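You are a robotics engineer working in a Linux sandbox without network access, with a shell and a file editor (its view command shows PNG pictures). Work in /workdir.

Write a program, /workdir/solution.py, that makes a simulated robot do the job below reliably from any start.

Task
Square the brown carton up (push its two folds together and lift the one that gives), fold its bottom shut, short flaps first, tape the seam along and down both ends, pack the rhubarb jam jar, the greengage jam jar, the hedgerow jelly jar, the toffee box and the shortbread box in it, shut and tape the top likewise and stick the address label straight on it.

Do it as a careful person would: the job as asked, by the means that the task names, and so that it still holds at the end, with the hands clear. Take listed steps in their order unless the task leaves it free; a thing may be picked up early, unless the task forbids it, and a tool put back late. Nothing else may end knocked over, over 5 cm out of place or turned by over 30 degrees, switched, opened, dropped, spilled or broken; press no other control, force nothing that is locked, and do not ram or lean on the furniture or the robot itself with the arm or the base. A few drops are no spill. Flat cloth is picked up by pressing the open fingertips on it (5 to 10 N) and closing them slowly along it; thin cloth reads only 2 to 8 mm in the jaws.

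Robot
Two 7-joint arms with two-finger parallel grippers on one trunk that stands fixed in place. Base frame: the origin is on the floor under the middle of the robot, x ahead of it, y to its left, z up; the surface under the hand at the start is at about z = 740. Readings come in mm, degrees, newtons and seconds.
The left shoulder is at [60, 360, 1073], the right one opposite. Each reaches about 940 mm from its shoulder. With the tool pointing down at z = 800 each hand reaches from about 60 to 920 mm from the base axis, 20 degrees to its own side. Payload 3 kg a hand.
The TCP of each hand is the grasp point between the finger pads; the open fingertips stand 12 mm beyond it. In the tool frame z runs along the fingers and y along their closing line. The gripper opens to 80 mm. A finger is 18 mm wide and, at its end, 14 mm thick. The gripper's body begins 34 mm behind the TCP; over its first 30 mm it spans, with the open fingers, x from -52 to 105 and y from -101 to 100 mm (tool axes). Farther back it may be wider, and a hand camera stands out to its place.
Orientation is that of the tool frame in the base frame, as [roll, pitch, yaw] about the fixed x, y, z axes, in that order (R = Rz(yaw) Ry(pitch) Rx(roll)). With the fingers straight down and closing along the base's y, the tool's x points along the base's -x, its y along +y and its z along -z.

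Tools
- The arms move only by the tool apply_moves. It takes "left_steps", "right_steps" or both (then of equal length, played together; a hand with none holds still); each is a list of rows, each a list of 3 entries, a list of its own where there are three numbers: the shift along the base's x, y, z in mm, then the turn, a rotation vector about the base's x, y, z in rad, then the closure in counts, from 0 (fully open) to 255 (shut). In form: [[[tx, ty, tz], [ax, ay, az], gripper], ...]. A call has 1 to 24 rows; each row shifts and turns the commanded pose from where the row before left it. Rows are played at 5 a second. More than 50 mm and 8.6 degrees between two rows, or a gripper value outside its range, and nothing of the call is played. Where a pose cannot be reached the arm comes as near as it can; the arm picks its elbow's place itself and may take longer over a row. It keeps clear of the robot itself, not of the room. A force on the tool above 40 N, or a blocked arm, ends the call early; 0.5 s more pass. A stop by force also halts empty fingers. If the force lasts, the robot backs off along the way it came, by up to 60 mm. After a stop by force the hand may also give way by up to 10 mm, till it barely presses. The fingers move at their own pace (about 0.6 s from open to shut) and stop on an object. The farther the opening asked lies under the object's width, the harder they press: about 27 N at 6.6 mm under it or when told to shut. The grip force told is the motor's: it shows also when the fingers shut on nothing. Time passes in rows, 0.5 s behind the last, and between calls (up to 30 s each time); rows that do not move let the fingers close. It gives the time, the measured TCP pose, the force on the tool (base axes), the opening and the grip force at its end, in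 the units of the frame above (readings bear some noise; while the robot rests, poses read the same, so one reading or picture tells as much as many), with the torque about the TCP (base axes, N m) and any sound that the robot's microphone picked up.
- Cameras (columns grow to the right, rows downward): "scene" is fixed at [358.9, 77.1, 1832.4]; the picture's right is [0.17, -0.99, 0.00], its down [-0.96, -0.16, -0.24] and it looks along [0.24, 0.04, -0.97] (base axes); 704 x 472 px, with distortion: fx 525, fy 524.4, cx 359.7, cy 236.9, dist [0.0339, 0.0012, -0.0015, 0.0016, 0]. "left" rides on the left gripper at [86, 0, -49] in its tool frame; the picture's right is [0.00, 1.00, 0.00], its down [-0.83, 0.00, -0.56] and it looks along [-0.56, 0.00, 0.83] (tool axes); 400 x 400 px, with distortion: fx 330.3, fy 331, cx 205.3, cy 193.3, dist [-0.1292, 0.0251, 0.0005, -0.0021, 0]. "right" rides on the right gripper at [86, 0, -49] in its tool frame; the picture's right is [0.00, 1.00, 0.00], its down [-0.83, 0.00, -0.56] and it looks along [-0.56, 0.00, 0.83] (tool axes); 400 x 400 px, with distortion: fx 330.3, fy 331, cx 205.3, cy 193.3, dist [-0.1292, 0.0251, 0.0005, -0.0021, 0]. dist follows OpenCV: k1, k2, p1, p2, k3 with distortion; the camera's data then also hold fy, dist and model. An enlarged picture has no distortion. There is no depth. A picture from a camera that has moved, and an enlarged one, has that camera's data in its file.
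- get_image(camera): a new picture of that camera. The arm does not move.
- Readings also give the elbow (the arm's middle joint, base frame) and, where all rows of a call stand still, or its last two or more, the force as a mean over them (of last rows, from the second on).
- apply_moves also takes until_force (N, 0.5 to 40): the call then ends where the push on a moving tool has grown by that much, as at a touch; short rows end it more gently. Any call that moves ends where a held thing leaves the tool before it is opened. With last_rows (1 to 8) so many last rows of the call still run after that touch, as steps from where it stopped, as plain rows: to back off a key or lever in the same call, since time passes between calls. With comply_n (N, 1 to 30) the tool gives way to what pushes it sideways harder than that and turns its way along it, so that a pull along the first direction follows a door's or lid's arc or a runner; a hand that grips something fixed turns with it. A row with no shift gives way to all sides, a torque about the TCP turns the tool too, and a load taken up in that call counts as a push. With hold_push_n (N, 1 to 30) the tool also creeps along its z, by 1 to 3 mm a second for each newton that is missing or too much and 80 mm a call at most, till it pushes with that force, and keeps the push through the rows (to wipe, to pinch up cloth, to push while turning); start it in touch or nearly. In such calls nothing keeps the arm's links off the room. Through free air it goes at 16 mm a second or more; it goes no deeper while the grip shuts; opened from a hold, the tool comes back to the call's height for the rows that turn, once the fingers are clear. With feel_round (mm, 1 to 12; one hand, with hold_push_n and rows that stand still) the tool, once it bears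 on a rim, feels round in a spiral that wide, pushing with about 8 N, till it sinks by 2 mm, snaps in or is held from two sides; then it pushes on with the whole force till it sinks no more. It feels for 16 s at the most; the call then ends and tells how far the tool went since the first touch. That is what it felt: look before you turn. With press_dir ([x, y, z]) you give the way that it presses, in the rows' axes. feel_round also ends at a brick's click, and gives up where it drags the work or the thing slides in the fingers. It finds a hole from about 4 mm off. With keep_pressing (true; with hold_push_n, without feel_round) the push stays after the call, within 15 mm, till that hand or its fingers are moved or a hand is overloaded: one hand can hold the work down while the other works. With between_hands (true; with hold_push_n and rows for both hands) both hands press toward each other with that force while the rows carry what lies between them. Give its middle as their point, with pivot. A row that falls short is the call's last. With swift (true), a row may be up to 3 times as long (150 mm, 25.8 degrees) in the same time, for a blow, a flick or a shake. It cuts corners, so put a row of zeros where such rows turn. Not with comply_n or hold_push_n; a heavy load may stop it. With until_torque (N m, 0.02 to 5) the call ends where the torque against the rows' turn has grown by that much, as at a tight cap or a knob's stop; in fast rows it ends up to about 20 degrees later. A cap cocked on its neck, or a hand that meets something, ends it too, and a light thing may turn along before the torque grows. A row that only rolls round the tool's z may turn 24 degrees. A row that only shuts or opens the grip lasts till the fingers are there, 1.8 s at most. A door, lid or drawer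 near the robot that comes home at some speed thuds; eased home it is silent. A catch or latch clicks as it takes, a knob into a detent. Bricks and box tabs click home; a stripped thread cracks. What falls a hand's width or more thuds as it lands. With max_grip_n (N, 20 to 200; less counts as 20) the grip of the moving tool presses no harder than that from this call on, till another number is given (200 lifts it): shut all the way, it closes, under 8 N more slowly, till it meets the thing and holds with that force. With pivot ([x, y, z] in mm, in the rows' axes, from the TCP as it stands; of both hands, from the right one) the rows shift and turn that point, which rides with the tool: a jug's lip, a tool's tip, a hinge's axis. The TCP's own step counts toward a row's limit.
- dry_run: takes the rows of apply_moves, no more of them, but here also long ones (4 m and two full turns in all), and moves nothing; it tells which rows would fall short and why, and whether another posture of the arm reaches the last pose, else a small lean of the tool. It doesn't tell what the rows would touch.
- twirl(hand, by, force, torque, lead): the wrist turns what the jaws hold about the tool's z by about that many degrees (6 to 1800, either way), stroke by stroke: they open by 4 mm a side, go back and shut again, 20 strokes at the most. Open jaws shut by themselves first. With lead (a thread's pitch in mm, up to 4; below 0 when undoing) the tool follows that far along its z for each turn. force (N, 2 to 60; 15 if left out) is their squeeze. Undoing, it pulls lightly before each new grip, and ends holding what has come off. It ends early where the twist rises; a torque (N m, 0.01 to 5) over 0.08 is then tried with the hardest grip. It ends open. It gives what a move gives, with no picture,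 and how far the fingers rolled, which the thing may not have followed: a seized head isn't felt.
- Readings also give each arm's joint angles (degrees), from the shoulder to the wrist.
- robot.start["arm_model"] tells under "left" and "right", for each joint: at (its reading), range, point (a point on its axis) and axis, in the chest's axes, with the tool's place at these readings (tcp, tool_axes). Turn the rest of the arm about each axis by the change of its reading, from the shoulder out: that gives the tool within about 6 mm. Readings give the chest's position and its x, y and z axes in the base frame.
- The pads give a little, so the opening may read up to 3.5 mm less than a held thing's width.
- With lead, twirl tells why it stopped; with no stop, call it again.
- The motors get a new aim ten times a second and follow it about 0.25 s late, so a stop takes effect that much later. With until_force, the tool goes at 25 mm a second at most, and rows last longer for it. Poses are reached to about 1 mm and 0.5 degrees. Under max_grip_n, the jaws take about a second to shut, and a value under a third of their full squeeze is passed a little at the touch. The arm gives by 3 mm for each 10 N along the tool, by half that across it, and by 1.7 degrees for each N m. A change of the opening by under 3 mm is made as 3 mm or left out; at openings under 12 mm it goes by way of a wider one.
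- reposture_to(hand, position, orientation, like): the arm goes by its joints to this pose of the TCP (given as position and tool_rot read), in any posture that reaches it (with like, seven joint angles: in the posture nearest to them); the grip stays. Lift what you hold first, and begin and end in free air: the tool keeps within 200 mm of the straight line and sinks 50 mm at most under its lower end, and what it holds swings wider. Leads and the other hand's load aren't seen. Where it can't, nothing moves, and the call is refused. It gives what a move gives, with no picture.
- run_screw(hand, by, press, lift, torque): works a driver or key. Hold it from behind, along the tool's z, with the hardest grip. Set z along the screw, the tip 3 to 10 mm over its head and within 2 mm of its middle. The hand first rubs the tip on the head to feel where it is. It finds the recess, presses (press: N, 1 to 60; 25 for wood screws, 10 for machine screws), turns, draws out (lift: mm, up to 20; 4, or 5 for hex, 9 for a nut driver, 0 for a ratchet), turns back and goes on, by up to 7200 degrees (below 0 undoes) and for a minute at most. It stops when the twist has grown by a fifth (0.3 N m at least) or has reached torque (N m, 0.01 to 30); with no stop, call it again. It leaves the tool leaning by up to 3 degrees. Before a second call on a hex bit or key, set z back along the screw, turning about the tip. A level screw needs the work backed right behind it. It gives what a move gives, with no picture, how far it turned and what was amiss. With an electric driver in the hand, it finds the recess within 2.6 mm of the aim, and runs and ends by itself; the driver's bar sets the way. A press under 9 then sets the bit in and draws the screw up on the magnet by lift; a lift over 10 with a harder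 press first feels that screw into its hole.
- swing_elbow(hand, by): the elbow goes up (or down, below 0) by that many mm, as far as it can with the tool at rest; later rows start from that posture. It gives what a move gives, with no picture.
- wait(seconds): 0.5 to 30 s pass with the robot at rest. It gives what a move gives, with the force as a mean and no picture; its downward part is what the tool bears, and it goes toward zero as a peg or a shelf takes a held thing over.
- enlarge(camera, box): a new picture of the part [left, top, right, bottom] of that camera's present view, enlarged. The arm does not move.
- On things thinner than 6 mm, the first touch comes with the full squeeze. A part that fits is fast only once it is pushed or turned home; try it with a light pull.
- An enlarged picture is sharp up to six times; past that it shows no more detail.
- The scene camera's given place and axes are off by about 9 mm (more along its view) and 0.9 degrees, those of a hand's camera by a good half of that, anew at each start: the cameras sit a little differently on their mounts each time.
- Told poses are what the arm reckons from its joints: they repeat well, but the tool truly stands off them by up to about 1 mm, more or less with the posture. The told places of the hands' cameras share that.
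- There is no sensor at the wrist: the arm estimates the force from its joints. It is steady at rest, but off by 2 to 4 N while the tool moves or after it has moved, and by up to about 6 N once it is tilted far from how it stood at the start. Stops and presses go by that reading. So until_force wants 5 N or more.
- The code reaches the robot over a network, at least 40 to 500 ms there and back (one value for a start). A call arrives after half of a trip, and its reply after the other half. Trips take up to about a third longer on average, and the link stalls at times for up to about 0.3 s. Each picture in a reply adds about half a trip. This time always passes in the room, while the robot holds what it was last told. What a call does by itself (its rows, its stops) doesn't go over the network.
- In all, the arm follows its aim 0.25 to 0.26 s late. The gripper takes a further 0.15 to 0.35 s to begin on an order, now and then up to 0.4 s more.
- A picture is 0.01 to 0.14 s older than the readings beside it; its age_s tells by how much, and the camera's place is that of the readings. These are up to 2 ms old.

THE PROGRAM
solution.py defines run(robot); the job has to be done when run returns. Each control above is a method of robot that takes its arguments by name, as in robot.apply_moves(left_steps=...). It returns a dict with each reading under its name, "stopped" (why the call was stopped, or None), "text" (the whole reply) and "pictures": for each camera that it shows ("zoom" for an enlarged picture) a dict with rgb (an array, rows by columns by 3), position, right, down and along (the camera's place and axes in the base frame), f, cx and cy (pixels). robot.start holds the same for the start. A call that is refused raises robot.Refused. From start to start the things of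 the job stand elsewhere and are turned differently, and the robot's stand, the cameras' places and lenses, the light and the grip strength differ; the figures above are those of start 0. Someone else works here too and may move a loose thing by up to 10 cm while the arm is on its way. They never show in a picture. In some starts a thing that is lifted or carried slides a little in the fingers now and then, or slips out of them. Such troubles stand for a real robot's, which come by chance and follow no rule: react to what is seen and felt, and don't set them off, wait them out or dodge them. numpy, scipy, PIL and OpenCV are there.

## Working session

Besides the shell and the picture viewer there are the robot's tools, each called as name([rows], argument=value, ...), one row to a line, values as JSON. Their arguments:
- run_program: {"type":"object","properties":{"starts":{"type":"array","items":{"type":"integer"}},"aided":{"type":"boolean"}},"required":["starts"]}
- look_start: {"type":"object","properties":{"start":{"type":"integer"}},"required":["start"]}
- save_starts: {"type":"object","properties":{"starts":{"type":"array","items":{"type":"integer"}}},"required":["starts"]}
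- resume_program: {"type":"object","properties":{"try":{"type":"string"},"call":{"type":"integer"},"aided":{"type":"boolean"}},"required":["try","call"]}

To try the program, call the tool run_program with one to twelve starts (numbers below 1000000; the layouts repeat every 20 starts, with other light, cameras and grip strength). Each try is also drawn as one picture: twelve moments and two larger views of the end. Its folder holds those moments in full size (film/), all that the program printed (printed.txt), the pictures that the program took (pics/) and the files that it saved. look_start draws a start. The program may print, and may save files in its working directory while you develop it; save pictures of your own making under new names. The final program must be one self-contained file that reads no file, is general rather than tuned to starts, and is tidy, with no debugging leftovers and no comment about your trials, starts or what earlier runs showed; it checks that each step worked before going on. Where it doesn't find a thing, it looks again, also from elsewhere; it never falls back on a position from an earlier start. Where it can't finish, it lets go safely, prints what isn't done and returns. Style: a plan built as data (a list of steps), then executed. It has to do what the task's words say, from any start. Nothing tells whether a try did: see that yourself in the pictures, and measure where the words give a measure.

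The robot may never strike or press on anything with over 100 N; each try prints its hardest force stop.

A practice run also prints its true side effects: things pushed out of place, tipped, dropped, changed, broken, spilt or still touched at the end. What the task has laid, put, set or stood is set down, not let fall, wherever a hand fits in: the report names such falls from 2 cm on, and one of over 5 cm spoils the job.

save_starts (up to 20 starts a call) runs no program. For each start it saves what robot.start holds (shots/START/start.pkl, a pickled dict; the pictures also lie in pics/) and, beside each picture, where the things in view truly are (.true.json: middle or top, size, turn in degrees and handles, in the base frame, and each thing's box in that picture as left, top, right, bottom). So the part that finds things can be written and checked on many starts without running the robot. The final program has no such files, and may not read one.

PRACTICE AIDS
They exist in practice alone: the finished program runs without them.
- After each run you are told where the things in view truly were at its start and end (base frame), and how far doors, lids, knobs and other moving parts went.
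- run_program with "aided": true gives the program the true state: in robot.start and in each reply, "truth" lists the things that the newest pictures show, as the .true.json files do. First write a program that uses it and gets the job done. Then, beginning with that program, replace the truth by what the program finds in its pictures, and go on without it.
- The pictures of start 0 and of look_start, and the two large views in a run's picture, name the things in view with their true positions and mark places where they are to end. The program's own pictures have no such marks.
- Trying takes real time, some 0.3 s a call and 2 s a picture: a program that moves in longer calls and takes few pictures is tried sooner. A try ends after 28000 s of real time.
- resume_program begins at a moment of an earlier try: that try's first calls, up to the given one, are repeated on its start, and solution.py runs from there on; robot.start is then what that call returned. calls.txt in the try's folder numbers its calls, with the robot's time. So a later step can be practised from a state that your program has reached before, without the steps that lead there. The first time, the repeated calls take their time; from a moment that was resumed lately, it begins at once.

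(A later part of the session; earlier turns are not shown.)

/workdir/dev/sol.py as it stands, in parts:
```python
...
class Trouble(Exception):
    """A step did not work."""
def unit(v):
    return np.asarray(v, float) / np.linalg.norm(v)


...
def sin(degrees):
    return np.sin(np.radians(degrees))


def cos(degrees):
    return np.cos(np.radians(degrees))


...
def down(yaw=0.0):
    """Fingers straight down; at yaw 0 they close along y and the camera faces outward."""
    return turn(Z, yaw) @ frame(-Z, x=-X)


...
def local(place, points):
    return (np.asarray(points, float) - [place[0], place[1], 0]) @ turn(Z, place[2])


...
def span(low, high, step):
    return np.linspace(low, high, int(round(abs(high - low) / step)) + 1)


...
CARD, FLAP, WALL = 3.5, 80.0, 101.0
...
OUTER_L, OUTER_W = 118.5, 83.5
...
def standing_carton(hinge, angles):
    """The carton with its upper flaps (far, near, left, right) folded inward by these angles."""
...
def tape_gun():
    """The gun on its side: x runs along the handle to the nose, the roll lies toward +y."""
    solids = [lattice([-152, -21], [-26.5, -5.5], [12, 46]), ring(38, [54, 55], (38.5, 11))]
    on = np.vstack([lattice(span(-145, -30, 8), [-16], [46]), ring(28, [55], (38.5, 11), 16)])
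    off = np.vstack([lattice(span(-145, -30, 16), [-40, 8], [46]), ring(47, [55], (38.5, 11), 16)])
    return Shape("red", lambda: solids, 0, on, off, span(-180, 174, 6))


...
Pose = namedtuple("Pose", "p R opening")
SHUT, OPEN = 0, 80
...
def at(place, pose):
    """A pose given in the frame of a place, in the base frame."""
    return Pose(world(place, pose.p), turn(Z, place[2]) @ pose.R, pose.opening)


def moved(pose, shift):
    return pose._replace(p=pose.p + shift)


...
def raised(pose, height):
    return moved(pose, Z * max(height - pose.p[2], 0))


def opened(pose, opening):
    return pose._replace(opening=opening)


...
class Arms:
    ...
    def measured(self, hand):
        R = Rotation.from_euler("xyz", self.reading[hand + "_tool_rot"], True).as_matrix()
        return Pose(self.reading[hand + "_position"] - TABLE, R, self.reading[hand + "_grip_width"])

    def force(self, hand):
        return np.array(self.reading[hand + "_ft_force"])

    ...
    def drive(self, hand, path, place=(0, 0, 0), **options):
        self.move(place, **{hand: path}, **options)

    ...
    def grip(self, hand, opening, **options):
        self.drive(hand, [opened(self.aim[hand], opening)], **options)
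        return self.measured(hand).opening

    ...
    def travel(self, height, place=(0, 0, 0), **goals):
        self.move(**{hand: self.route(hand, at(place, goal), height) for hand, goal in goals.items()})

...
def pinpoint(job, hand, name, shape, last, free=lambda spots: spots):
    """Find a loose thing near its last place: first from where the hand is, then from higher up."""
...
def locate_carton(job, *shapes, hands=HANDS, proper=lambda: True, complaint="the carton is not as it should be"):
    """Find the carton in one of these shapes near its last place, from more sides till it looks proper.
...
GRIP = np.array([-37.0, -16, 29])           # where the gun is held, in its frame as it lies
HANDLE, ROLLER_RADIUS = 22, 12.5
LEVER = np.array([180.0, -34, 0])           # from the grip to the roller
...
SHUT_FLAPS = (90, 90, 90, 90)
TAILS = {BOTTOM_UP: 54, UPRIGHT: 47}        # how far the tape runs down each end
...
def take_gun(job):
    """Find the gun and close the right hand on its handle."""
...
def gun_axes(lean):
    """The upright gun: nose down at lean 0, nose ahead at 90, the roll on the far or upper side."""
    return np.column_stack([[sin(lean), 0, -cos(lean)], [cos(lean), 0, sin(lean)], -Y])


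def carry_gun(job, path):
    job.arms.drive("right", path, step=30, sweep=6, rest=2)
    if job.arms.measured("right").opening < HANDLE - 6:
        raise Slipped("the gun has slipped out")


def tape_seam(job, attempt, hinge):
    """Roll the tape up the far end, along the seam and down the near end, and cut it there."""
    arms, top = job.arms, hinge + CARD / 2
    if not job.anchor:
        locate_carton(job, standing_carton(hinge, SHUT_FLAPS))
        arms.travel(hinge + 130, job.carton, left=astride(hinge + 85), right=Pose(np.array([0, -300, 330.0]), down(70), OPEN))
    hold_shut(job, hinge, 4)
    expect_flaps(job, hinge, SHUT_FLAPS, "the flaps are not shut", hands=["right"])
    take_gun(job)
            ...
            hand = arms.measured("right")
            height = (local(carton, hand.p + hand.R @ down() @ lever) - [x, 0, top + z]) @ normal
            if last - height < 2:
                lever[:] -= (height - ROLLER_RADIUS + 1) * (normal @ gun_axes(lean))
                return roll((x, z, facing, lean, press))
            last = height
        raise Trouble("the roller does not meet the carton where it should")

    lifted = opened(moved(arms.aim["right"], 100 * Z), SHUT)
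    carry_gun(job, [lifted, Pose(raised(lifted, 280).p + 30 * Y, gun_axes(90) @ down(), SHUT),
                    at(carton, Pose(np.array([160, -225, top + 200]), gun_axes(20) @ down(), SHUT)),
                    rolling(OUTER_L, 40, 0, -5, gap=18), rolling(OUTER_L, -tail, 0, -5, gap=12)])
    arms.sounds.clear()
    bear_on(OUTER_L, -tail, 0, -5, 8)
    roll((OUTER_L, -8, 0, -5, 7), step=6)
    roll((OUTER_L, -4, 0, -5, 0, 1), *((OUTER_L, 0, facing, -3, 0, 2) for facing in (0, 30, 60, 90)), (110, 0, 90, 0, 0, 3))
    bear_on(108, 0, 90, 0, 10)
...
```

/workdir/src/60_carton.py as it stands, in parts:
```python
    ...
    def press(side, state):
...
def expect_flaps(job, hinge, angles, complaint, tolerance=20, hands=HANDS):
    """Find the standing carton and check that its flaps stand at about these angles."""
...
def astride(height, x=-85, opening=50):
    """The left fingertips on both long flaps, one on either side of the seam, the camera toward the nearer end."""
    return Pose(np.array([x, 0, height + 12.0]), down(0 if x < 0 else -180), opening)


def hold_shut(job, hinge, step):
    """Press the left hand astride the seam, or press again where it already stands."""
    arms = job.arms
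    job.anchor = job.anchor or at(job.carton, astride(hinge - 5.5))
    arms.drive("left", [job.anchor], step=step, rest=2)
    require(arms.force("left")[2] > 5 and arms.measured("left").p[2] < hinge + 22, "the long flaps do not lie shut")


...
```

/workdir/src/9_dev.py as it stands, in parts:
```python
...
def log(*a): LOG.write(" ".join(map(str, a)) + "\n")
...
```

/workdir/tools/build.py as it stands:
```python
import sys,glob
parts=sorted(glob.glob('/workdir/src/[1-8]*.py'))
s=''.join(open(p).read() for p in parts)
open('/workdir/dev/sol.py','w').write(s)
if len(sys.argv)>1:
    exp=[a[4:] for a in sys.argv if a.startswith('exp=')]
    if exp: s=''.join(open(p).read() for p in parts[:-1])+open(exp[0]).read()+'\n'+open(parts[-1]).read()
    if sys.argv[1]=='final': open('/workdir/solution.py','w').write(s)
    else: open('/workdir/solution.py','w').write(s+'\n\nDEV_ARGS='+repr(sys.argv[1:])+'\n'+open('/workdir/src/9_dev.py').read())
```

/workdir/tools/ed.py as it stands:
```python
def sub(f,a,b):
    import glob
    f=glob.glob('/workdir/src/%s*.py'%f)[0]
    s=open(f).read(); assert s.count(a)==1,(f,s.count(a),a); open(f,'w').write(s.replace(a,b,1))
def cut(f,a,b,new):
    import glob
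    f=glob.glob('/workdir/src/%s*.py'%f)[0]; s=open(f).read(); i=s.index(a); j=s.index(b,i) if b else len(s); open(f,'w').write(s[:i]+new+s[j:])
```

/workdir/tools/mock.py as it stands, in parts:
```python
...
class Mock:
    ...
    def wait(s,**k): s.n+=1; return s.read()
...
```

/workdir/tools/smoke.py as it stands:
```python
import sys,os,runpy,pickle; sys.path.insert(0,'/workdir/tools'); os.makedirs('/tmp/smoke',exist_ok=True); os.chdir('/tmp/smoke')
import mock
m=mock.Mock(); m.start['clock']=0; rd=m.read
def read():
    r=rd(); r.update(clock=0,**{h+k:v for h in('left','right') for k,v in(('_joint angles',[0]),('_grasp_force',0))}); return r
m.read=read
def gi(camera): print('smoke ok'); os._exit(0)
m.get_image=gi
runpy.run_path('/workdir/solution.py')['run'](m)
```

```bash
cd /workdir; python3 - <<'E'
import sys; sys.path.insert(0,'tools')
from ed import *
cut('70','def tape_seam','    lifted = opened(','''class Roller:
    """Guides the held gun's roller over the carton.

    A point is x, z (from the top), the way that the face there looks (0 far, 90 up, 180 near) and
    the gun's lean, then the force to press with or the gap to leave.
    """

    def __init__(self, job, top):
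        self.arms, self.carton, self.top, self.lever = job.arms, job.carton, top, LEVER.copy()

    def pose(self, x, z, facing, lean, press=0, gap=0):
        """The hand's pose for a point, set deeper by what arm and grip give under the force."""
        normal, gun = np.array([cos(facing), 0, sin(facing)]), gun_axes(lean)
        sideways = np.cross(gun[:, 2], unit(gun @ self.lever))
        give = 0.45 * normal + 1.05 * sideways * (sideways @ normal)
        roller = [x, 0, self.top + z] + normal * (ROLLER_RADIUS + gap) - press * give
        return at(self.carton, Pose(roller - gun @ self.lever, gun @ down(), SHUT))

    def roll(self, *points, step=4, sweep=3):
        """Go through the points; returns what was heard on the way."""
        self.arms.sounds.clear()
        self.arms.drive("right", [self.pose(*point) for point in points], step=step, sweep=sweep, rest=2)
        return "".join(self.arms.sounds)

    def bear_on(self, x, z, facing, lean, press):
        """Step toward a face till the roller comes no nearer, learn where it sits in the grip, and press."""
        normal, last = np.array([cos(facing), 0, sin(facing)]), np.inf
        for gap in span(4, -20, 4):
            self.roll((x, z, facing, lean, 0, gap))
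            hand = self.arms.measured("right")
            height = (local(self.carton, hand.p + hand.R @ down() @ self.lever) - [x, 0, self.top + z]) @ normal
            if last - height < 2:
                self.lever -= (height - ROLLER_RADIUS + 1) * (normal @ gun_axes(lean))
                return self.roll((x, z, facing, lean, press))
            last = height
        raise Trouble("the roller does not meet the carton where it should")


def tape_seam(job, attempt, hinge):
    """Roll the tape up the far end, along the seam and down the near end, and cut it there."""
    arms, top = job.arms, hinge + CARD / 2
    if not job.anchor:
        locate_carton(job, standing_carton(hinge, SHUT_FLAPS))
        arms.travel(hinge + 130, job.carton, left=astride(hinge + 85), right=Pose(np.array([0, -300, 330.0]), down(70), OPEN))
    hold_shut(job, hinge, 4)
    expect_flaps(job, hinge, SHUT_FLAPS, "the flaps are not shut", hands=["right"])
    take_gun(job)
    carton, tail, roller = job.carton, TAILS[hinge], Roller(job, top)
    rolling, roll, bear_on = roller.pose, roller.roll, roller.bear_on
''')
E
cat > dev/exp_wall.py <<'E'
def tape_seam(job, attempt, hinge):
    arms, top = job.arms, hinge + CARD / 2
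    spy = arms.robot
    def note(tag):
        r = arms.reading; h = arms.measured('right'); g = spy.T['red tape gun']
        roller = local(job.carton, h.p + h.R @ down() @ LEVER)
        log('   NOTE', tag, 'F', np.round(r['right_ft_force'], 1), 'M', [round(x, 2) for x in r['right_moment']], 'grip', r['right_grasp_force'], r['right_grip_width'], 'roller', roller, 'lF', np.round(r['left_ft_force'], 1), {k: g[k] for k in ('centre', 'yaw', 'tilt')})
    hold_shut(job, hinge, 4)
    expect_flaps(job, hinge, SHUT_FLAPS, "the flaps are not shut", hands=["right"])
    arms.travel(220, job.gun, right=Pose(GRIP + 150 * Z, down(), OPEN))
    job.gun = pinpoint(job, "right", "tape gun", tape_gun(), job.gun)[0]
    arms.drive("right", [Pose(GRIP + 46 * Z, down(), OPEN)], job.gun)
    arms.drive("right", [Pose(GRIP, down(), OPEN)], job.gun, until_force=20)
    arms.grip("right", 32); note('half')
    for k in (3, 6, 9, 12, 15, 18):
        arms.drive("right", [Pose(GRIP + k * X, down(), 32)], job.gun, step=3, rest=1); note(k)
        if np.linalg.norm(np.subtract(spy.T['red tape gun']['centre'][:2], job.gun[:2])) > 5: break
    arms.grip("right", SHUT); note('shut')
    LEVER[0] -= 8
    carton, tail, roller = job.carton, TAILS[hinge], Roller(job, top)
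    lifted = opened(moved(arms.aim["right"], 100 * Z), SHUT)
    carry_gun(job, [lifted]); note('lifted'); arms.wait(5); note('5 s')
    carry_gun(job, [Pose(raised(lifted, 280).p + 30 * Y, gun_axes(90) @ down(), SHUT),
                    at(carton, Pose(np.array([160, -225, top + 200]), gun_axes(20) @ down(), SHUT)),
                    roller.pose(OUTER_L, 40, 0, -5, gap=18), roller.pose(OUTER_L, -tail, 0, -5, gap=12)])
    note('free')
    for gap in (6, 3, 0, -3, -6, -9, -12, -15, -18, -22):
        heard = roller.roll((OUTER_L, -tail, 0, -5, 0, gap)); note(('gap', gap, heard))
        if gap <= -3:
            heard += roller.roll((OUTER_L, -20, 0, -5, 0, gap), step=6); note(('up', gap, heard))
            if 'rip' in heard: break
            roller.roll((OUTER_L, -20, 0, -5, 0, 4), (OUTER_L, -tail, 0, -5, 0, 4)); note('back')
    for g in (gap - 3, gap - 6, gap - 9): roller.roll((OUTER_L, -20, 0, -5, 0, g)); note(('more', g))
    raise StopIteration
E
python3 tools/build.py tries=1 from=071_start50:11 exp=dev/exp_wall.py; python3 -u tools/smoke.py 2>&1 | tail -3
```

```text
tape the bottom: the long flaps do not lie shut
tape the bottom: the long flaps do not lie shut
Not done: tape the bottom; put the tape gun back; check the bottom tape; turn the carton upright; spread the t
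```

resume_program(try="071_start50", call=177, aided=true)

```text
start 50: the program ran to its end; ended at 533 s after 44 calls; force stops 0; side effects: parcel back bottom is still touched; parcel front bottom is still touched; parcel gun is still touched; picture: runs/072_start50/film.png
truly, at the start (base frame, mm): brown carton middle [615.0, -17.0, 742.0], turned -99.0 degrees; rhubarb jam jar middle [684.0, 194.0, 771.0], turned 172.0 degrees; brown carton inside top [571.0, -10.0, 823.0], turned -99.0 degrees; greengage jam jar middle [541.0, 341.0, 771.0], turned -164.0 degrees; hedgerow jelly jar middle [751.0, 338.0, 771.0], turned -71.0 degrees; toffee box middle [778.0, 215.0, 770.0], turned 135.0 degrees; shortbread box middle [505.0, 256.0, 767.0], turned -9.0 degrees; address label middle [663.0, -525.0, 815.0], turned -87.0 degrees; brown carton back wall middle [590.0, -175.0, 751.0], turned to 178.0 degrees (shut 90.0, open 0.0); brown carton back bottom flap middle [499.0, -160.0, 751.0], turned to 0.0 degrees (shut 90.0, open 0.0); brown carton back top flap middle [680.0, -189.0, 751.0], turned to 0.0 degrees (shut 90.0, open 0.0); red tape gun middle [601.0, -366.0, 769.0], turned 1.0 degrees; brown carton front bottom flap middle [525.0, -2.0, 742.0], turned to 0.0 degrees (shut 90.0, open 0.0); brown carton left wall middle [620.0, 18.0, 748.0], turned to 2.0 degrees (shut 90.0, open 0.0); brown carton front top flap middle [705.0, -31.0, 742.0], turned to 0.0 degrees (shut 90.0, open 0.0); brown carton left bottom flap middle [534.0, 32.0, 748.0], turned to 0.0 degrees (shut 90.0, open 0.0)
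truly, at the end (base frame, mm): brown carton middle [542.0, 164.0, 871.0], turned -180.0 degrees; rhubarb jam jar middle [712.0, 273.0, 771.0], turned -143.0 degrees; greengage jam jar middle [520.0, 358.0, 771.0], turned -164.0 degrees; hedgerow jelly jar middle [751.0, 338.0, 771.0], turned -71.0 degrees; toffee box middle [779.0, 214.0, 770.0], turned 180.0 degrees; shortbread box middle [605.0, 358.0, 767.0], turned 0.0 degrees; address label middle [663.0, -525.0, 815.0], turned -87.0 degrees; red tape gun middle [716.0, 82.0, 1041.0], turned 61.0 degrees; brown carton back bottom flap middle [540.0, 41.0, 922.0], turned to 90.3 degrees (shut 90.0, open 0.0); brown carton front bottom flap middle [542.0, 123.0, 922.0], turned to 90.3 degrees (shut 90.0, open 0.0); brown carton back wall middle [540.0, 0.0, 871.0], turned to 90.8 degrees (shut 90.0, open 0.0); brown carton left bottom flap middle [617.0, 82.0, 918.0], turned to 90.0 degrees (shut 90.0, open 0.0); brown carton front top flap middle [542.0, 163.0, 780.0], turned to 0.6 degrees (shut 90.0, open 0.0); brown carton left wall middle [658.0, 82.0, 871.0], turned to 89.2 degrees (shut 90.0, open 0.0); brown carton left top flap middle [658.0, 82.0, 784.0], turned to 0.0 degrees (shut 90.0, open 0.0); carton leaflet middle [948.0, -126.0, 873.0], turned -100.0 degrees
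truly, parts that move: brown carton back wall turns from 90 (shut) to 0 (open) degrees: 178 at the start, 49.5 to 178 on the way, 90.8 at the end; brown carton back bottom flap turns from 90 (shut) to 0 (open) degrees: 0 at the start, 0 to 90.3 on the way, 90.3 at the end; brown carton back top flap turns from 90 (shut) to 0 (open) degrees: 0 at the start, -0.9 to 0.4 on the way, 0.4 at the end; brown carton front bottom flap turns from 90 (shut) to 0 (open) degrees: 0 at the start, 0 to 90.3 on the way, 90.3 at the end; brown carton left wall turns from 90 (shut) to 0 (open) degrees: 2 at the start, 2 to 130.5 on the way, 89.2 at the end; brown carton front top flap turns from 90 (shut) to 0 (open) degrees: 0 at the start, 0 to 1.2 on the way, 0.6 at the end; brown carton left bottom flap turns from 90 (shut) to 0 (open) degrees: 0 at the start, 0 to 140.9 on the way, 90 at the end; brown carton left top flap turns from 90 (shut) to 0 (open) degrees: 0 at the start, 0 to 0 on the way, 0 at the end
stopped
```

```bash
cd /workdir && grep NOTE runs/072_start50/log.txt | cut -c1-260; wc -l src/*.py; cat dev/exp_wall.py
```

```text
   NOTE half F [-0.7 -0.3  0.7] M [0.02, 0.07, 0.07] grip 0.0 32.0 roller [ 208.4 -495.7   30. ] lF [-2.4 -1.5 18.8] {'centre': [601.0, -366.0, 769.0], 'yaw': 1.0, 'tilt': 0}
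   NOTE 3 F [-1.7 -0.7  0.2] M [-0.01, -0.03, 0.05] grip 0.1 32.0 roller [ 211.9 -495.4   30.5] lF [-2.5 -1.7 18.9] {'centre': [601.0, -366.0, 769.0], 'yaw': 1.0, 'tilt': 0}
   NOTE 6 F [-1.3 -0.1 -0.1] M [-0.12, -0.06, 0.02] grip 0.0 32.0 roller [ 214.9 -495.7   30.4] lF [-2.6 -1.7 19. ] {'centre': [601.0, -366.0, 769.0], 'yaw': 1.0, 'tilt': 0}
   NOTE 9 F [-1.2  0.   1.3] M [-0.17, -0.08, 0.01] grip 0.0 32.0 roller [ 217.7 -495.9   29.7] lF [-2.4 -1.4 18.9] {'centre': [601.0, -366.0, 769.0], 'yaw': 1.0, 'tilt': 0}
   NOTE 12 F [-2.4 -0.2  0.4] M [-0.13, -0.2, 0.07] grip 0.1 32.2 roller [ 220.4 -495.4   30. ] lF [-2.2 -1.8 18.7] {'centre': [601.0, -366.0, 769.0], 'yaw': 1.0, 'tilt': 0}
   NOTE 15 F [-1.5 -0.5  0.5] M [-0.14, -0.15, -0.09] grip 0.0 32.0 roller [ 224.  -494.9   30.2] lF [-2.3 -1.6 18.8] {'centre': [605.0, -367.0, 769.0], 'yaw': 0.0, 'tilt': 0}
   NOTE 18 F [-2.3  0.3  0.7] M [-0.23, -0.16, -0.07] grip 0.5 32.2 roller [ 226.2 -495.5   30.5] lF [-2.3 -1.5 19.1] {'centre': [607.0, -367.0, 769.0], 'yaw': 0.0, 'tilt': 0}
   NOTE shut F [-1.8  0.1  0.5] M [-0.24, -0.05, -0.17] grip 23.5 22.1 roller [ 227.1 -496.2   29. ] lF [-2.3 -1.5 18.8] {'centre': [609.0, -367.0, 769.0], 'yaw': 0.0, 'tilt': 0}
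   NOTE lifted F [ 0.1 -0.2 -4.6] M [-0.18, 0.34, -0.03] grip 23.4 22.0 roller [ 218.4 -495.7  130. ] lF [-2.5 -1.2 19.8] {'centre': [608.0, -366.0, 867.0], 'yaw': 1.0, 'tilt': 4}
   NOTE 5 s F [ 0.4  0.  -4.6] M [-0.2, 0.37, -0.03] grip 23.3 22.0 roller [ 218.5 -495.6  129.6] lF [-2.3 -1.6 18.9] {'centre': [608.0, -366.0, 867.0], 'yaw': 1.0, 'tilt': 4}
   NOTE free F [-0.8 -3.  -2.7] M [-0.34, 0.04, 0.07] grip 22.6 22.0 roller [142.9   0.9 128.1] lF [-2.2 -1.4 19. ] {'centre': [746.0, 84.0, 1007.0], 'yaw': 135.0, 'tilt': 95}
   NOTE ('gap', 6, '') F [ 0.3 -3.5 -2.4] M [-0.3, 0.12, 0.15] grip 23.1 22.0 roller [137.   -0.4 127.6] lF [-2.2 -1.6 18.9] {'centre': [740.0, 83.0, 1007.0], 'yaw': 135.0, 'tilt': 95}
   NOTE ('gap', 3, '') F [ 0.8 -4.1 -2.8] M [-0.17, 0.09, 0.19] grip 23.2 22.0 roller [134.    0.3 127.9] lF [-2.  -1.4 19.1] {'centre': [737.0, 83.0, 1007.0], 'yaw': 135.0, 'tilt': 95}
   NOTE ('gap', 0, '') F [ 0.8 -3.9 -2.9] M [-0.14, 0.21, 0.19] grip 22.9 22.0 roller [131.4   0.5 128.2] lF [-2.  -1.5 19. ] {'centre': [735.0, 84.0, 1007.0], 'yaw': 135.0, 'tilt': 95}
   NOTE ('gap', -3, '') F [ 3.  -3.  -2.2] M [-0.16, -0.13, 0.21] grip 22.8 22.0 roller [130.8  -0.4 127.5] lF [-2.2 -1.7 19.2] {'centre': [732.0, 83.0, 1007.0], 'yaw': 130.0, 'tilt': 95}
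   NOTE ('up', -3, '') F [ 2.4 -3.  -4.6] M [-0.19, -0.19, 0.11] grip 23.0 22.0 roller [130.5  -0.3 161.5] lF [-2.4 -1.4 18.8] {'centre': [732.0, 83.0, 1041.0], 'yaw': 130.0, 'tilt': 95}
   NOTE back F [ 0.2 -2.2 -1.2] M [-0.39, 0.22, 0.17] grip 23.0 22.0 roller [135.    0.2 127.9] lF [-1.8 -1.5 18.8] {'centre': [738.0, 83.0, 1007.0], 'yaw': 134.0, 'tilt': 95}
   NOTE ('gap', -6, '') F [ 4.7 -2.5 -2. ] M [-0.25, -0.51, 0.12] grip 23.2 22.0 roller [129.3  -0.8 128. ] lF [-1.7 -1.9 18.9] {'centre': [730.0, 83.0, 1008.0], 'yaw': 126.0, 'tilt': 95}
   NOTE ('up', -6, '') F [ 1.6 -2.7 -4.4] M [-0.25, -0.29, -0.13] grip 22.9 22.0 roller [129.1  -1.8 161.4] lF [-2.2 -1.4 19. ] {'centre': [730.0, 83.0, 1041.0], 'yaw': 127.0, 'tilt': 95}
   NOTE back F [-1.5 -0.7 -2.5] M [-0.28, 0.1, 0.06] grip 23.4 22.0 roller [134.8  -1.1 128. ] lF [-2.  -1.4 18.8] {'centre': [738.0, 83.0, 1007.0], 'yaw': 137.0, 'tilt': 95}
   NOTE ('gap', -9, '') F [ 3.  -2.2 -4. ] M [-0.1, -0.5, 0.04] grip 23.0 22.1 roller [127.6  -2.3 127.6] lF [-2.3 -1.5 19. ] {'centre': [728.0, 82.0, 1008.0], 'yaw': 120.0, 'tilt': 95}
   NOTE ('up', -9, '') F [ 1.8 -2.8 -4.3] M [-0.16, -0.3, -0.03] grip 23.1 22.1 roller [126.6  -2.2 161.2] lF [-2.3 -1.5 19.2] {'centre': [728.0, 82.0, 1041.0], 'yaw': 119.0, 'tilt': 95}
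   NOTE back F [-0.7 -2.1 -1.1] M [-0.45, 0.17, 0.02] grip 23.1 22.0 roller [134.7  -0.9 128.1] lF [-1.8 -1.3 18.8] {'centre': [738.0, 83.0, 1006.0], 'yaw': 137.0, 'tilt': 95}
   NOTE ('gap', -12, '') F [ 4.  -2.5 -3.3] M [-0.29, -0.47, 0.05] grip 23.0 22.5 roller [124.2  -1.8 127.3] lF [-1.9 -1.7 19.1] {'centre': [725.0, 83.0, 1007.0], 'yaw': 108.0, 'tilt': 95}
   NOTE ('up', -12, '') F [ 2.3 -2.5 -4.9] M [-0.05, -0.34, -0.13] grip 22.5 22.7 roller [123.3  -1.3 162.1] lF [-2.  -1.4 19. ] {'centre': [725.0, 83.0, 1042.0], 'yaw': 107.0, 'tilt': 95}
   NOTE back F [-0.3 -2.7 -1.3] M [-0.44, 0.2, 0.19] grip 22.9 22.0 roller [134.8  -0.9 127.8] lF [-1.5 -1.7 18.7] {'centre': [738.0, 83.0, 1005.0], 'yaw': 137.0, 'tilt': 95}
   NOTE ('gap', -15, '') F [ 5.6 -3.5 -3.3] M [-0.13, -0.51, 0.24] grip 23.0 22.9 roller [121.   -1.5 127.3] lF [-2.1 -1.7 19.1] {'centre': [723.0, 83.0, 1006.0], 'yaw': 96.0, 'tilt': 94}
   NOTE ('up', -15, 'heard: rip, rip') F [ 3.6 -3.4 -3.5] M [-0.24, -0.54, 0.0] grip 22.7 22.9 roller [120.7  -2.3 161.3] lF [-2.  -1.7 19.1] {'centre': [723.0, 82.0, 1040.0], 'yaw': 96.0, 'tilt': 94}
   NOTE ('more', -18) F [ 4.8 -3.1 -2.8] M [-0.18, -0.51, 0.16] grip 22.5 23.0 roller [119.1  -2.2 161.2] lF [-2.  -1.6 19.1] {'centre': [721.0, 82.0, 1040.0], 'yaw': 86.0, 'tilt': 94}
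   NOTE ('more', -21) F [ 5.  -2.7 -3.7] M [-0.09, -0.56, 0.14] grip 22.8 23.2 roller [116.5  -2.6 161.5] lF [-2.3 -1.5 19.1] {'centre': [719.0, 82.0, 1041.0], 'yaw': 75.0, 'tilt': 94}
   NOTE ('more', -24) F [ 5.1 -3.7 -3. ] M [-0.11, -0.46, 0.05] grip 23.0 23.8 roller [112.8  -1.9 161.4] lF [-2.3 -1.7 19. ] {'centre': [716.0, 82.0, 1041.0], 'yaw': 61.0, 'tilt': 94}
   95 src/10_head.py
  112 src/20_things.py
  227 src/30_vision.py
  178 src/40_arms.py
  148 src/50_find.py
  221 src/55_goods.py
  334 src/60_carton.py
  260 src/70_tape.py
   93 src/80_plan.py
   94 src/9_dev.py
 1762 total
def tape_seam(job, attempt, hinge):
    arms, top = job.arms, hinge + CARD / 2
    spy = arms.robot
    def note(tag):
        r = arms.reading; h = arms.measured('right'); g = spy.T['red tape gun']
        roller = local(job.carton, h.p + h.R @ down() @ LEVER)
        log('   NOTE', tag, 'F', np.round(r['right_ft_force'], 1), 'M', [round(x, 2) for x in r['right_moment']], 'grip', r['right_grasp_force'], r['right_grip_width'], 'roller', roller, 'lF', np.round(r['left_ft_force'], 1), {k: g[k] for k in ('centre', 'yaw', 'tilt')})
    hold_shut(job, hinge, 4)
    expect_flaps(job, hinge, SHUT_FLAPS, "the flaps are not shut", hands=["right"])
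    arms.travel(220, job.gun, right=Pose(GRIP + 150 * Z, down(), OPEN))
    job.gun = pinpoint(job, "right", "tape gun", tape_gun(), job.gun)[0]
    arms.drive("right", [Pose(GRIP + 46 * Z, down(), OPEN)], job.gun)
    arms.drive("right", [Pose(GRIP, down(), OPEN)], job.gun, until_force=20)
    arms.grip("right", 32); note('half')
    for k in (3, 6, 9, 12, 15, 18):
        arms.drive("right", [Pose(GRIP + k * X, down(), 32)], job.gun, step=3, rest=1); note(k)
        if np.linalg.norm(np.subtract(spy.T['red tape gun']['centre'][:2], job.gun[:2])) > 5: break
    arms.grip("right", SHUT); note('shut')
    LEVER[0] -= 8
    carton, tail, roller = job.carton, TAILS[hinge], Roller(job, top)
    lifted = opened(moved(arms.aim["right"], 100 * Z), SHUT)
    carry_gun(job, [lifted]); note('lifted'); arms.wait(5); note('5 s')
    carry_gun(job, [Pose(raised(lifted, 280).p + 30 * Y, gun_axes(90) @ down(), SHUT),
                    at(carton, Pose(np.array([160, -225, top + 200]), gun_axes(20) @ down(), SHUT)),
                    roller.pose(OUTER_L, 40, 0, -5, gap=18), roller.pose(OUTER_L, -tail, 0, -5, gap=12)])
    note('free')
    for gap in (6, 3, 0, -3, -6, -9, -12, -15, -18, -22):
        heard = roller.roll((OUTER_L, -tail, 0, -5, 0, gap)); note(('gap', gap, heard))
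        if gap <= -3:
            heard += roller.roll((OUTER_L, -20, 0, -5, 0, gap), step=6); note(('up', gap, heard))
            if 'rip' in heard: break
            roller.roll((OUTER_L, -20, 0, -5, 0, 4), (OUTER_L, -tail, 0, -5, 0, 4)); note('back')
    for g in (gap - 3, gap - 6, gap - 9): roller.roll((OUTER_L, -20, 0, -5, 0, g)); note(('more', g))
    raise StopIteration
```

```bash
cd /workdir && cat src/70_tape.py
```

```text
# ------------------------------------------------------------------ tape and label

GRIP = np.array([-37.0, -16, 29])           # where the gun is held, in its frame as it lies
HANDLE, ROLLER_RADIUS = 22, 12.5
LEVER = np.array([180.0, -34, 0])           # from the grip to the roller
LABEL_OFFSET = -38                          # the label goes on the middle of the right flap
SHUT_FLAPS = (90, 90, 90, 90)
TAILS = {BOTTOM_UP: 54, UPRIGHT: 47}        # how far the tape runs down each end

# The right arm's joints, elbow out, for pointing ahead at the feeder and over the carton.
PEELING, LAYING = [-80, 45, 60, 145, -135, 35, -10], [-10, 40, 60, 120, -100, 55, 28]


def off_the_feeder(job, place):
    """The nearest place for the gun at which the wide hand that takes it clears the label's feeder."""
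    feeder = world(job.label, border(60, 60, FEEDER, 10) + 26 * X)
    places = [place + [0, shift, 0] for shift in span(0, 90, 5)]
    return next((one for one in places if clearance(at(one, Pose(GRIP, down(), OPEN)), feeder) > 12), place)


def grip_handle(job, height):
    """Close the right hand on the gun's handle, this much higher than for carrying it."""
    arms, grasp = job.arms, at(job.gun, Pose(GRIP + height * Z, down(), OPEN))
    try:
        arms.drive("right", [raised(grasp, 75)])
        arms.drive("right", [grasp], until_force=20)
        require(abs(arms.grip("right", SHUT) - HANDLE) < 3, "the gun's handle is not between the fingers")
    except Trouble:
        arms.drive("right", [opened(arms.aim["right"], OPEN), raised(grasp, 180)], step=20)
        raise
    if job.gun_home is None:
        job.gun_home = job.gun.copy()
    return grasp


def slide_gun(job, place):
    """Draw the gun over the table by the upper edge of its handle, with the hand above the feeder."""
    if apart(place, job.gun) > 1:
        grip_handle(job, 17)
        job.arms.drive("right", [Pose(GRIP + 17 * Z, down(), SHUT)], place, step=10)
        job.arms.grip("right", OPEN)
        job.gun = place.copy()


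def take_gun(job):
    """Find the gun and close the right hand on its handle."""
    for _ in range(4):
        last = job.gun
        job.arms.travel(220, last, right=Pose(GRIP + 150 * Z, down(), OPEN))
        job.gun = pinpoint(job, "right", "tape gun", tape_gun(), last)[0]
        if near(job.gun, last, 20, 12):
            break
    slide_gun(job, off_the_feeder(job, job.gun))
    job.held = Held("right", grip_handle(job, 0), job.gun)


def gun_axes(lean):
    """The upright gun: nose down at lean 0, nose ahead at 90, the roll on the far or upper side."""
    return np.column_stack([[sin(lean), 0, -cos(lean)], [cos(lean), 0, sin(lean)], -Y])


def carry_gun(job, path):
    job.arms.drive("right", path, step=30, sweep=6, rest=2)
    if job.arms.measured("right").opening < HANDLE - 6:
        raise Slipped("the gun has slipped out")


class Roller:
    """Guides the held gun's roller over the carton.

    A point is x, z (from the top), the way that the face there looks (0 far, 90 up, 180 near) and
    the gun's lean, then the force to press with or the gap to leave.
    """

    def __init__(self, job, top):
        self.arms, self.carton, self.top, self.lever = job.arms, job.carton, top, LEVER.copy()

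    def pose(self, x, z, facing, lean, press=0, gap=0):
        """The hand's pose for a point, set deeper by what arm and grip give under the force."""
        normal, gun = np.array([cos(facing), 0, sin(facing)]), gun_axes(lean)
        sideways = np.cross(gun[:, 2], unit(gun @ self.lever))
        give = 0.45 * normal + 1.05 * sideways * (sideways @ normal)
        roller = [x, 0, self.top + z] + normal * (ROLLER_RADIUS + gap) - press * give
        return at(self.carton, Pose(roller - gun @ self.lever, gun @ down(), SHUT))

    def roll(self, *points, step=4, sweep=3):
        """Go through the points; returns what was heard on the way."""
        self.arms.sounds.clear()
        self.arms.drive("right", [self.pose(*point) for point in points], step=step, sweep=sweep, rest=2)
        return "".join(self.arms.sounds)

    def bear_on(self, x, z, facing, lean, press):
        """Step toward a face till the roller comes no nearer, learn where it sits in the grip, and press."""
        normal, last = np.array([cos(facing), 0, sin(facing)]), np.inf
        for gap in span(4, -20, 4):
            self.roll((x, z, facing, lean, 0, gap))
            hand = self.arms.measured("right")
            height = (local(self.carton, hand.p + hand.R @ down() @ self.lever) - [x, 0, self.top + z]) @ normal
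            if last - height < 2:
                self.lever -= (height - ROLLER_RADIUS + 1) * (normal @ gun_axes(lean))
                return self.roll((x, z, facing, lean, press))
            last = height
        raise Trouble("the roller does not meet the carton where it should")


def tape_seam(job, attempt, hinge):
    """Roll the tape up the far end, along the seam and down the near end, and cut it there."""
    arms, top = job.arms, hinge + CARD / 2
    if not job.anchor:
        locate_carton(job, standing_carton(hinge, SHUT_FLAPS))
        arms.travel(hinge + 130, job.carton, left=astride(hinge + 85), right=Pose(np.array([0, -300, 330.0]), down(70), OPEN))
    hold_shut(job, hinge, 4)
    expect_flaps(job, hinge, SHUT_FLAPS, "the flaps are not shut", hands=["right"])
    take_gun(job)
    carton, tail, roller = job.carton, TAILS[hinge], Roller(job, top)
    rolling, roll, bear_on = roller.pose, roller.roll, roller.bear_on
    lifted = opened(moved(arms.aim["right"], 100 * Z), SHUT)
    carry_gun(job, [lifted, Pose(raised(lifted, 280).p + 30 * Y, gun_axes(90) @ down(), SHUT),
                    at(carton, Pose(np.array([160, -225, top + 200]), gun_axes(20) @ down(), SHUT)),
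                    rolling(OUTER_L, 40, 0, -5, gap=18), rolling(OUTER_L, -tail, 0, -5, gap=12)])
    arms.sounds.clear()
    bear_on(OUTER_L, -tail, 0, -5, 8)
    roll((OUTER_L, -8, 0, -5, 7), step=6)
    roll((OUTER_L, -4, 0, -5, 0, 1), *((OUTER_L, 0, facing, -3, 0, 2) for facing in (0, 30, 60, 90)), (110, 0, 90, 0, 0, 3))
    bear_on(108, 0, 90, 0, 10)
    roll((40, 0, 90, 0, 10), step=6)
    require(any("rip" in sound for sound in arms.sounds), "the tape does not unroll")

    edge, job.anchor = flap_pose(Y, HALF_W, hinge, 90, 18, 50), None
    arms.drive("left", [astride(top + 18), moved(astride(top + 48), 60 * Y),
                        Pose(np.array([-40, 140, top + 70]), down(-90), OPEN), moved(edge, 30 * Z), moved(edge, 3 * Z)],
               carton, step=20)
    arms.drive("left", [moved(edge, -7 * Z)], carton, step=3, rest=2)

    roll((-30, 0, 90, 20, 10), (-105, 0, 90, 62, 6), step=8)
    roll((-114, 0, 90, 65, 6), (-115, 0, 115, 68, 4), (-117, -2, 140, 70, 1), (-OUTER_L, -4, 160, 72, 0, 1),
         (-OUTER_L, -6, 180, 75, 0, 1.5), (-OUTER_L, -12, 180, 75, 0, 4))
    arms.drive("left", [moved(edge, 35 * Z), astride(top + 40, 70, 70), astride(top + 4, 70, 70)], carton, step=20)
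    arms.drive("left", [astride(top - 10, 70, 70)], carton, step=3, rest=2)
    bear_on(-OUTER_L, -12, 180, 75, 11)
    roll((-OUTER_L, -tail, 180, 72, 11), step=6)
    cut = False
    for lean in (42, 36, 30):
        arms.sounds.clear()
        roll((-OUTER_L, -tail, 180, lean, 7), step=6, sweep=2)
        heard = "".join(arms.sounds)
        cut |= "snap" in heard
        if cut and not heard.endswith("rip"):
            break
    require(cut, "the blade does not cut the tape")
    roll((-OUTER_L, -tail, 180, lean, 0, 35), step=6)
    roll((-OUTER_L, -20, 180, 45, 0, 45), (-OUTER_L, 90, 180, 45, 0, 45), step=10)
    arms.drive("left", [astride(top + 50, 70, 70), Pose(np.array([0, 260, top + 160]), down(-45), OPEN)], carton, step=20)


def withdraw_gun(job):
    """Take the gun away from the carton; the left hand makes way unless it has to keep the flaps shut."""
    arms, hand = job.arms, job.arms.aim["right"]
    if apart(hand.p, job.held.pose.p) > 60:
        hand = moved(hand, [25 * np.sign(hand.p[0] - job.carton[0]), 0, 10])
        arms.drive("right", [hand], step=8)
    if not job.anchor:
        arms.travel(300, left=aside("left"))
    hand = raised(hand, 240 - (hand.R @ down() @ LEVER)[2])
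    arms.drive("right", [hand, moved(hand, min(job.carton[1] - 230 - hand.p[1], 0) * Y)], step=20)


def put_gun_back(job, attempt, hinge):
    """Lay the gun down where it was taken from."""
    arms, place = job.arms, off_the_feeder(job, job.gun_home)
    rest = at(place, Pose(GRIP, down(), SHUT))
    if job.held:
        way = [at(job.carton, Pose(np.array([-60, -230, hinge + 190.0]), gun_axes(90) @ down(), SHUT)), raised(rest, 210)]
    else:
        take_gun(job)
        way = [raised(opened(arms.aim["right"], SHUT), 130), raised(rest, 130)]
    carry_gun(job, way + [moved(rest, 35 * Z)])
    arms.set_down("right", moved(rest, Z))
    job.gun, job.held = place, None
    arms.grip("right", OPEN)
    slide_gun(job, job.gun_home)
    arms.drive("right", [raised(arms.aim["right"], 180)])
    job.gun = pinpoint(job, "right", "tape gun", tape_gun(), job.gun_home)[0]
    require(near(job.gun, job.gun_home, 25, 15), "the gun does not lie in its place")
    job.gun_home = None


def check_tape(job, attempt, hinge):
    """With both hands off, the flaps have to stay shut, and tape has to show along the seam and down both ends."""
    arms, top = job.arms, hinge + CARD / 2
    expect_flaps(job, hinge, SHUT_FLAPS, "the tape does not hold the flaps shut", 12)
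    arms.reposture("right", aside("right"))
    for end, azimuth in ((-1, 0), (1, 180)):
        arms.travel(top + 120, job.carton, left=camera_pose([end * OUTER_L, 0, top], azimuth, 36, 220))
        view = arms.look("left")
        for line in (lattice(end * span(0, 110, 10), [0], [top]), lattice([end * OUTER_L], [0], top - span(10, 40, 5))):
            stripes = world(job.carton, line + lattice([0], [-8, 8, -45, 45], [0])[:, None])
            logs = np.log(pick(view.image, view.project(stripes)) + 4)
            contrast = np.linalg.norm(logs[:2].mean(0) - logs[2:].mean(0), axis=1)
            require(np.sort(contrast)[1] > 0.09, "the tape does not run the whole way")


def label_pose(x, z, pitch, opening):
    """The right hand pointing ahead and down by the pitch, one finger over the other."""
    return Pose(np.array([x, 0, z], float), turn(Y, pitch - 90) @ down(90), opening)


def peel_label(job, attempt):
    """Take the label by its free end and peel it off the feeder."""
    arms = job.arms
    for _ in range(3):
        last = job.label
        arms.travel(280, left=aside("left"), right=camera_pose(world(last, FEEDER * Z), 90, 11, 240))
        view = arms.look("right")
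        guess = search([view], label_feeder(), around(last, 120, 4), span(-30, 30, 3))[0]
        job.label, quality = fit([view], address_label(FEEDER), guess, [15, 15, 6], (5, 2.5))
        if near(job.label, last, 25, 20):
            break
    require(quality[0] > 0.6, "the label is not on its feeder")
    arms.reposture("right", at(job.label, label_pose(0, 240, 50, 50)), PEELING)
    arms.drive("right", [label_pose(x, z, 50, 50) for x, z in ((-20, 180), (-72, 130), (-72, 89), (-45, 89))],
               job.label, step=12, rest=2)
    arms.drive("right", [label_pose(-37, 111, 50, 50)], job.label, step=5, rest=1)
    arms.grip("right", SHUT, max_grip_n=20)
    arms.drive("right", [label_pose(-20, 159, 50, SHUT), label_pose(-10, 229, 50, SHUT)], job.label, step=8, rest=1)
    stuck = world(job.label, lattice(span(0, 45, 15), span(-30, 30, 15), [FEEDER]))
    require(share([arms.look("right")], "dark", stuck)[0] > 0.4, "the label has stayed on its feeder")


def lay_label(job, attempt):
    """Lower the hanging label lengthwise on the right flap till it lies flat, and let go."""
    arms, flap, top = job.arms, beside(job.carton, LABEL_OFFSET), UPRIGHT + CARD / 2
    arms.drive("right", [moved(raised(arms.aim["right"], 290), 20 * X)])
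    arms.reposture("right", at(flap, label_pose(-27, 290, 40, SHUT)), LAYING)
    arms.drive("right", [label_pose(-27, top + 80, 40, SHUT)], flap, step=20, rest=2)
    arms.drive("right", [label_pose(x, top + z, pitch, SHUT) for x, z, pitch in ((-27, 68, 40), (-40, 48, 45), (-47, 30, 50))],
               flap, step=4, rest=1)
    arms.grip("right", 12)
    arms.drive("right", [label_pose(-70, top + 30, 50, 12)], flap, step=3, rest=1)
    arms.drive("right", [label_pose(-90, top + 90, 50, 12)], flap, step=10)


def press_label(job, attempt):
    """Press the label down at both ends and in the middle."""
    arms, flap = job.arms, beside(job.carton, LABEL_OFFSET)
    for x in (38, 0, -38):
        press = Pose(np.array([x, 0, UPRIGHT + CARD / 2 + 9]), turn(X, 10) @ down(90), 8)
        arms.drive("right", [moved(press, 25 * Z)], flap, step=20)
        arms.drive("right", [press], flap, step=5, rest=3)
        arms.drive("right", [moved(press, 25 * Z)], flap, step=10)


def check_label(job, attempt):
    """The label has to show on the flap, in line with the carton."""
    arms, aimed, top = job.arms, beside(job.carton, LABEL_OFFSET), UPRIGHT + CARD / 2
    arms.travel(260, right=camera_pose(world(aimed, top * Z), 90, 20 - 8 * attempt, 260))
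    view = arms.look("right")
    guess = search([view], address_label(top), around(aimed, 40, 3))[0]
    place, quality = fit([view], address_label(top), guess, [15, 15, 6], (5, 2.5))
    require(quality[0] > 0.5 and near(place, aimed, 25, 6), "the label is not straight on the carton")
```

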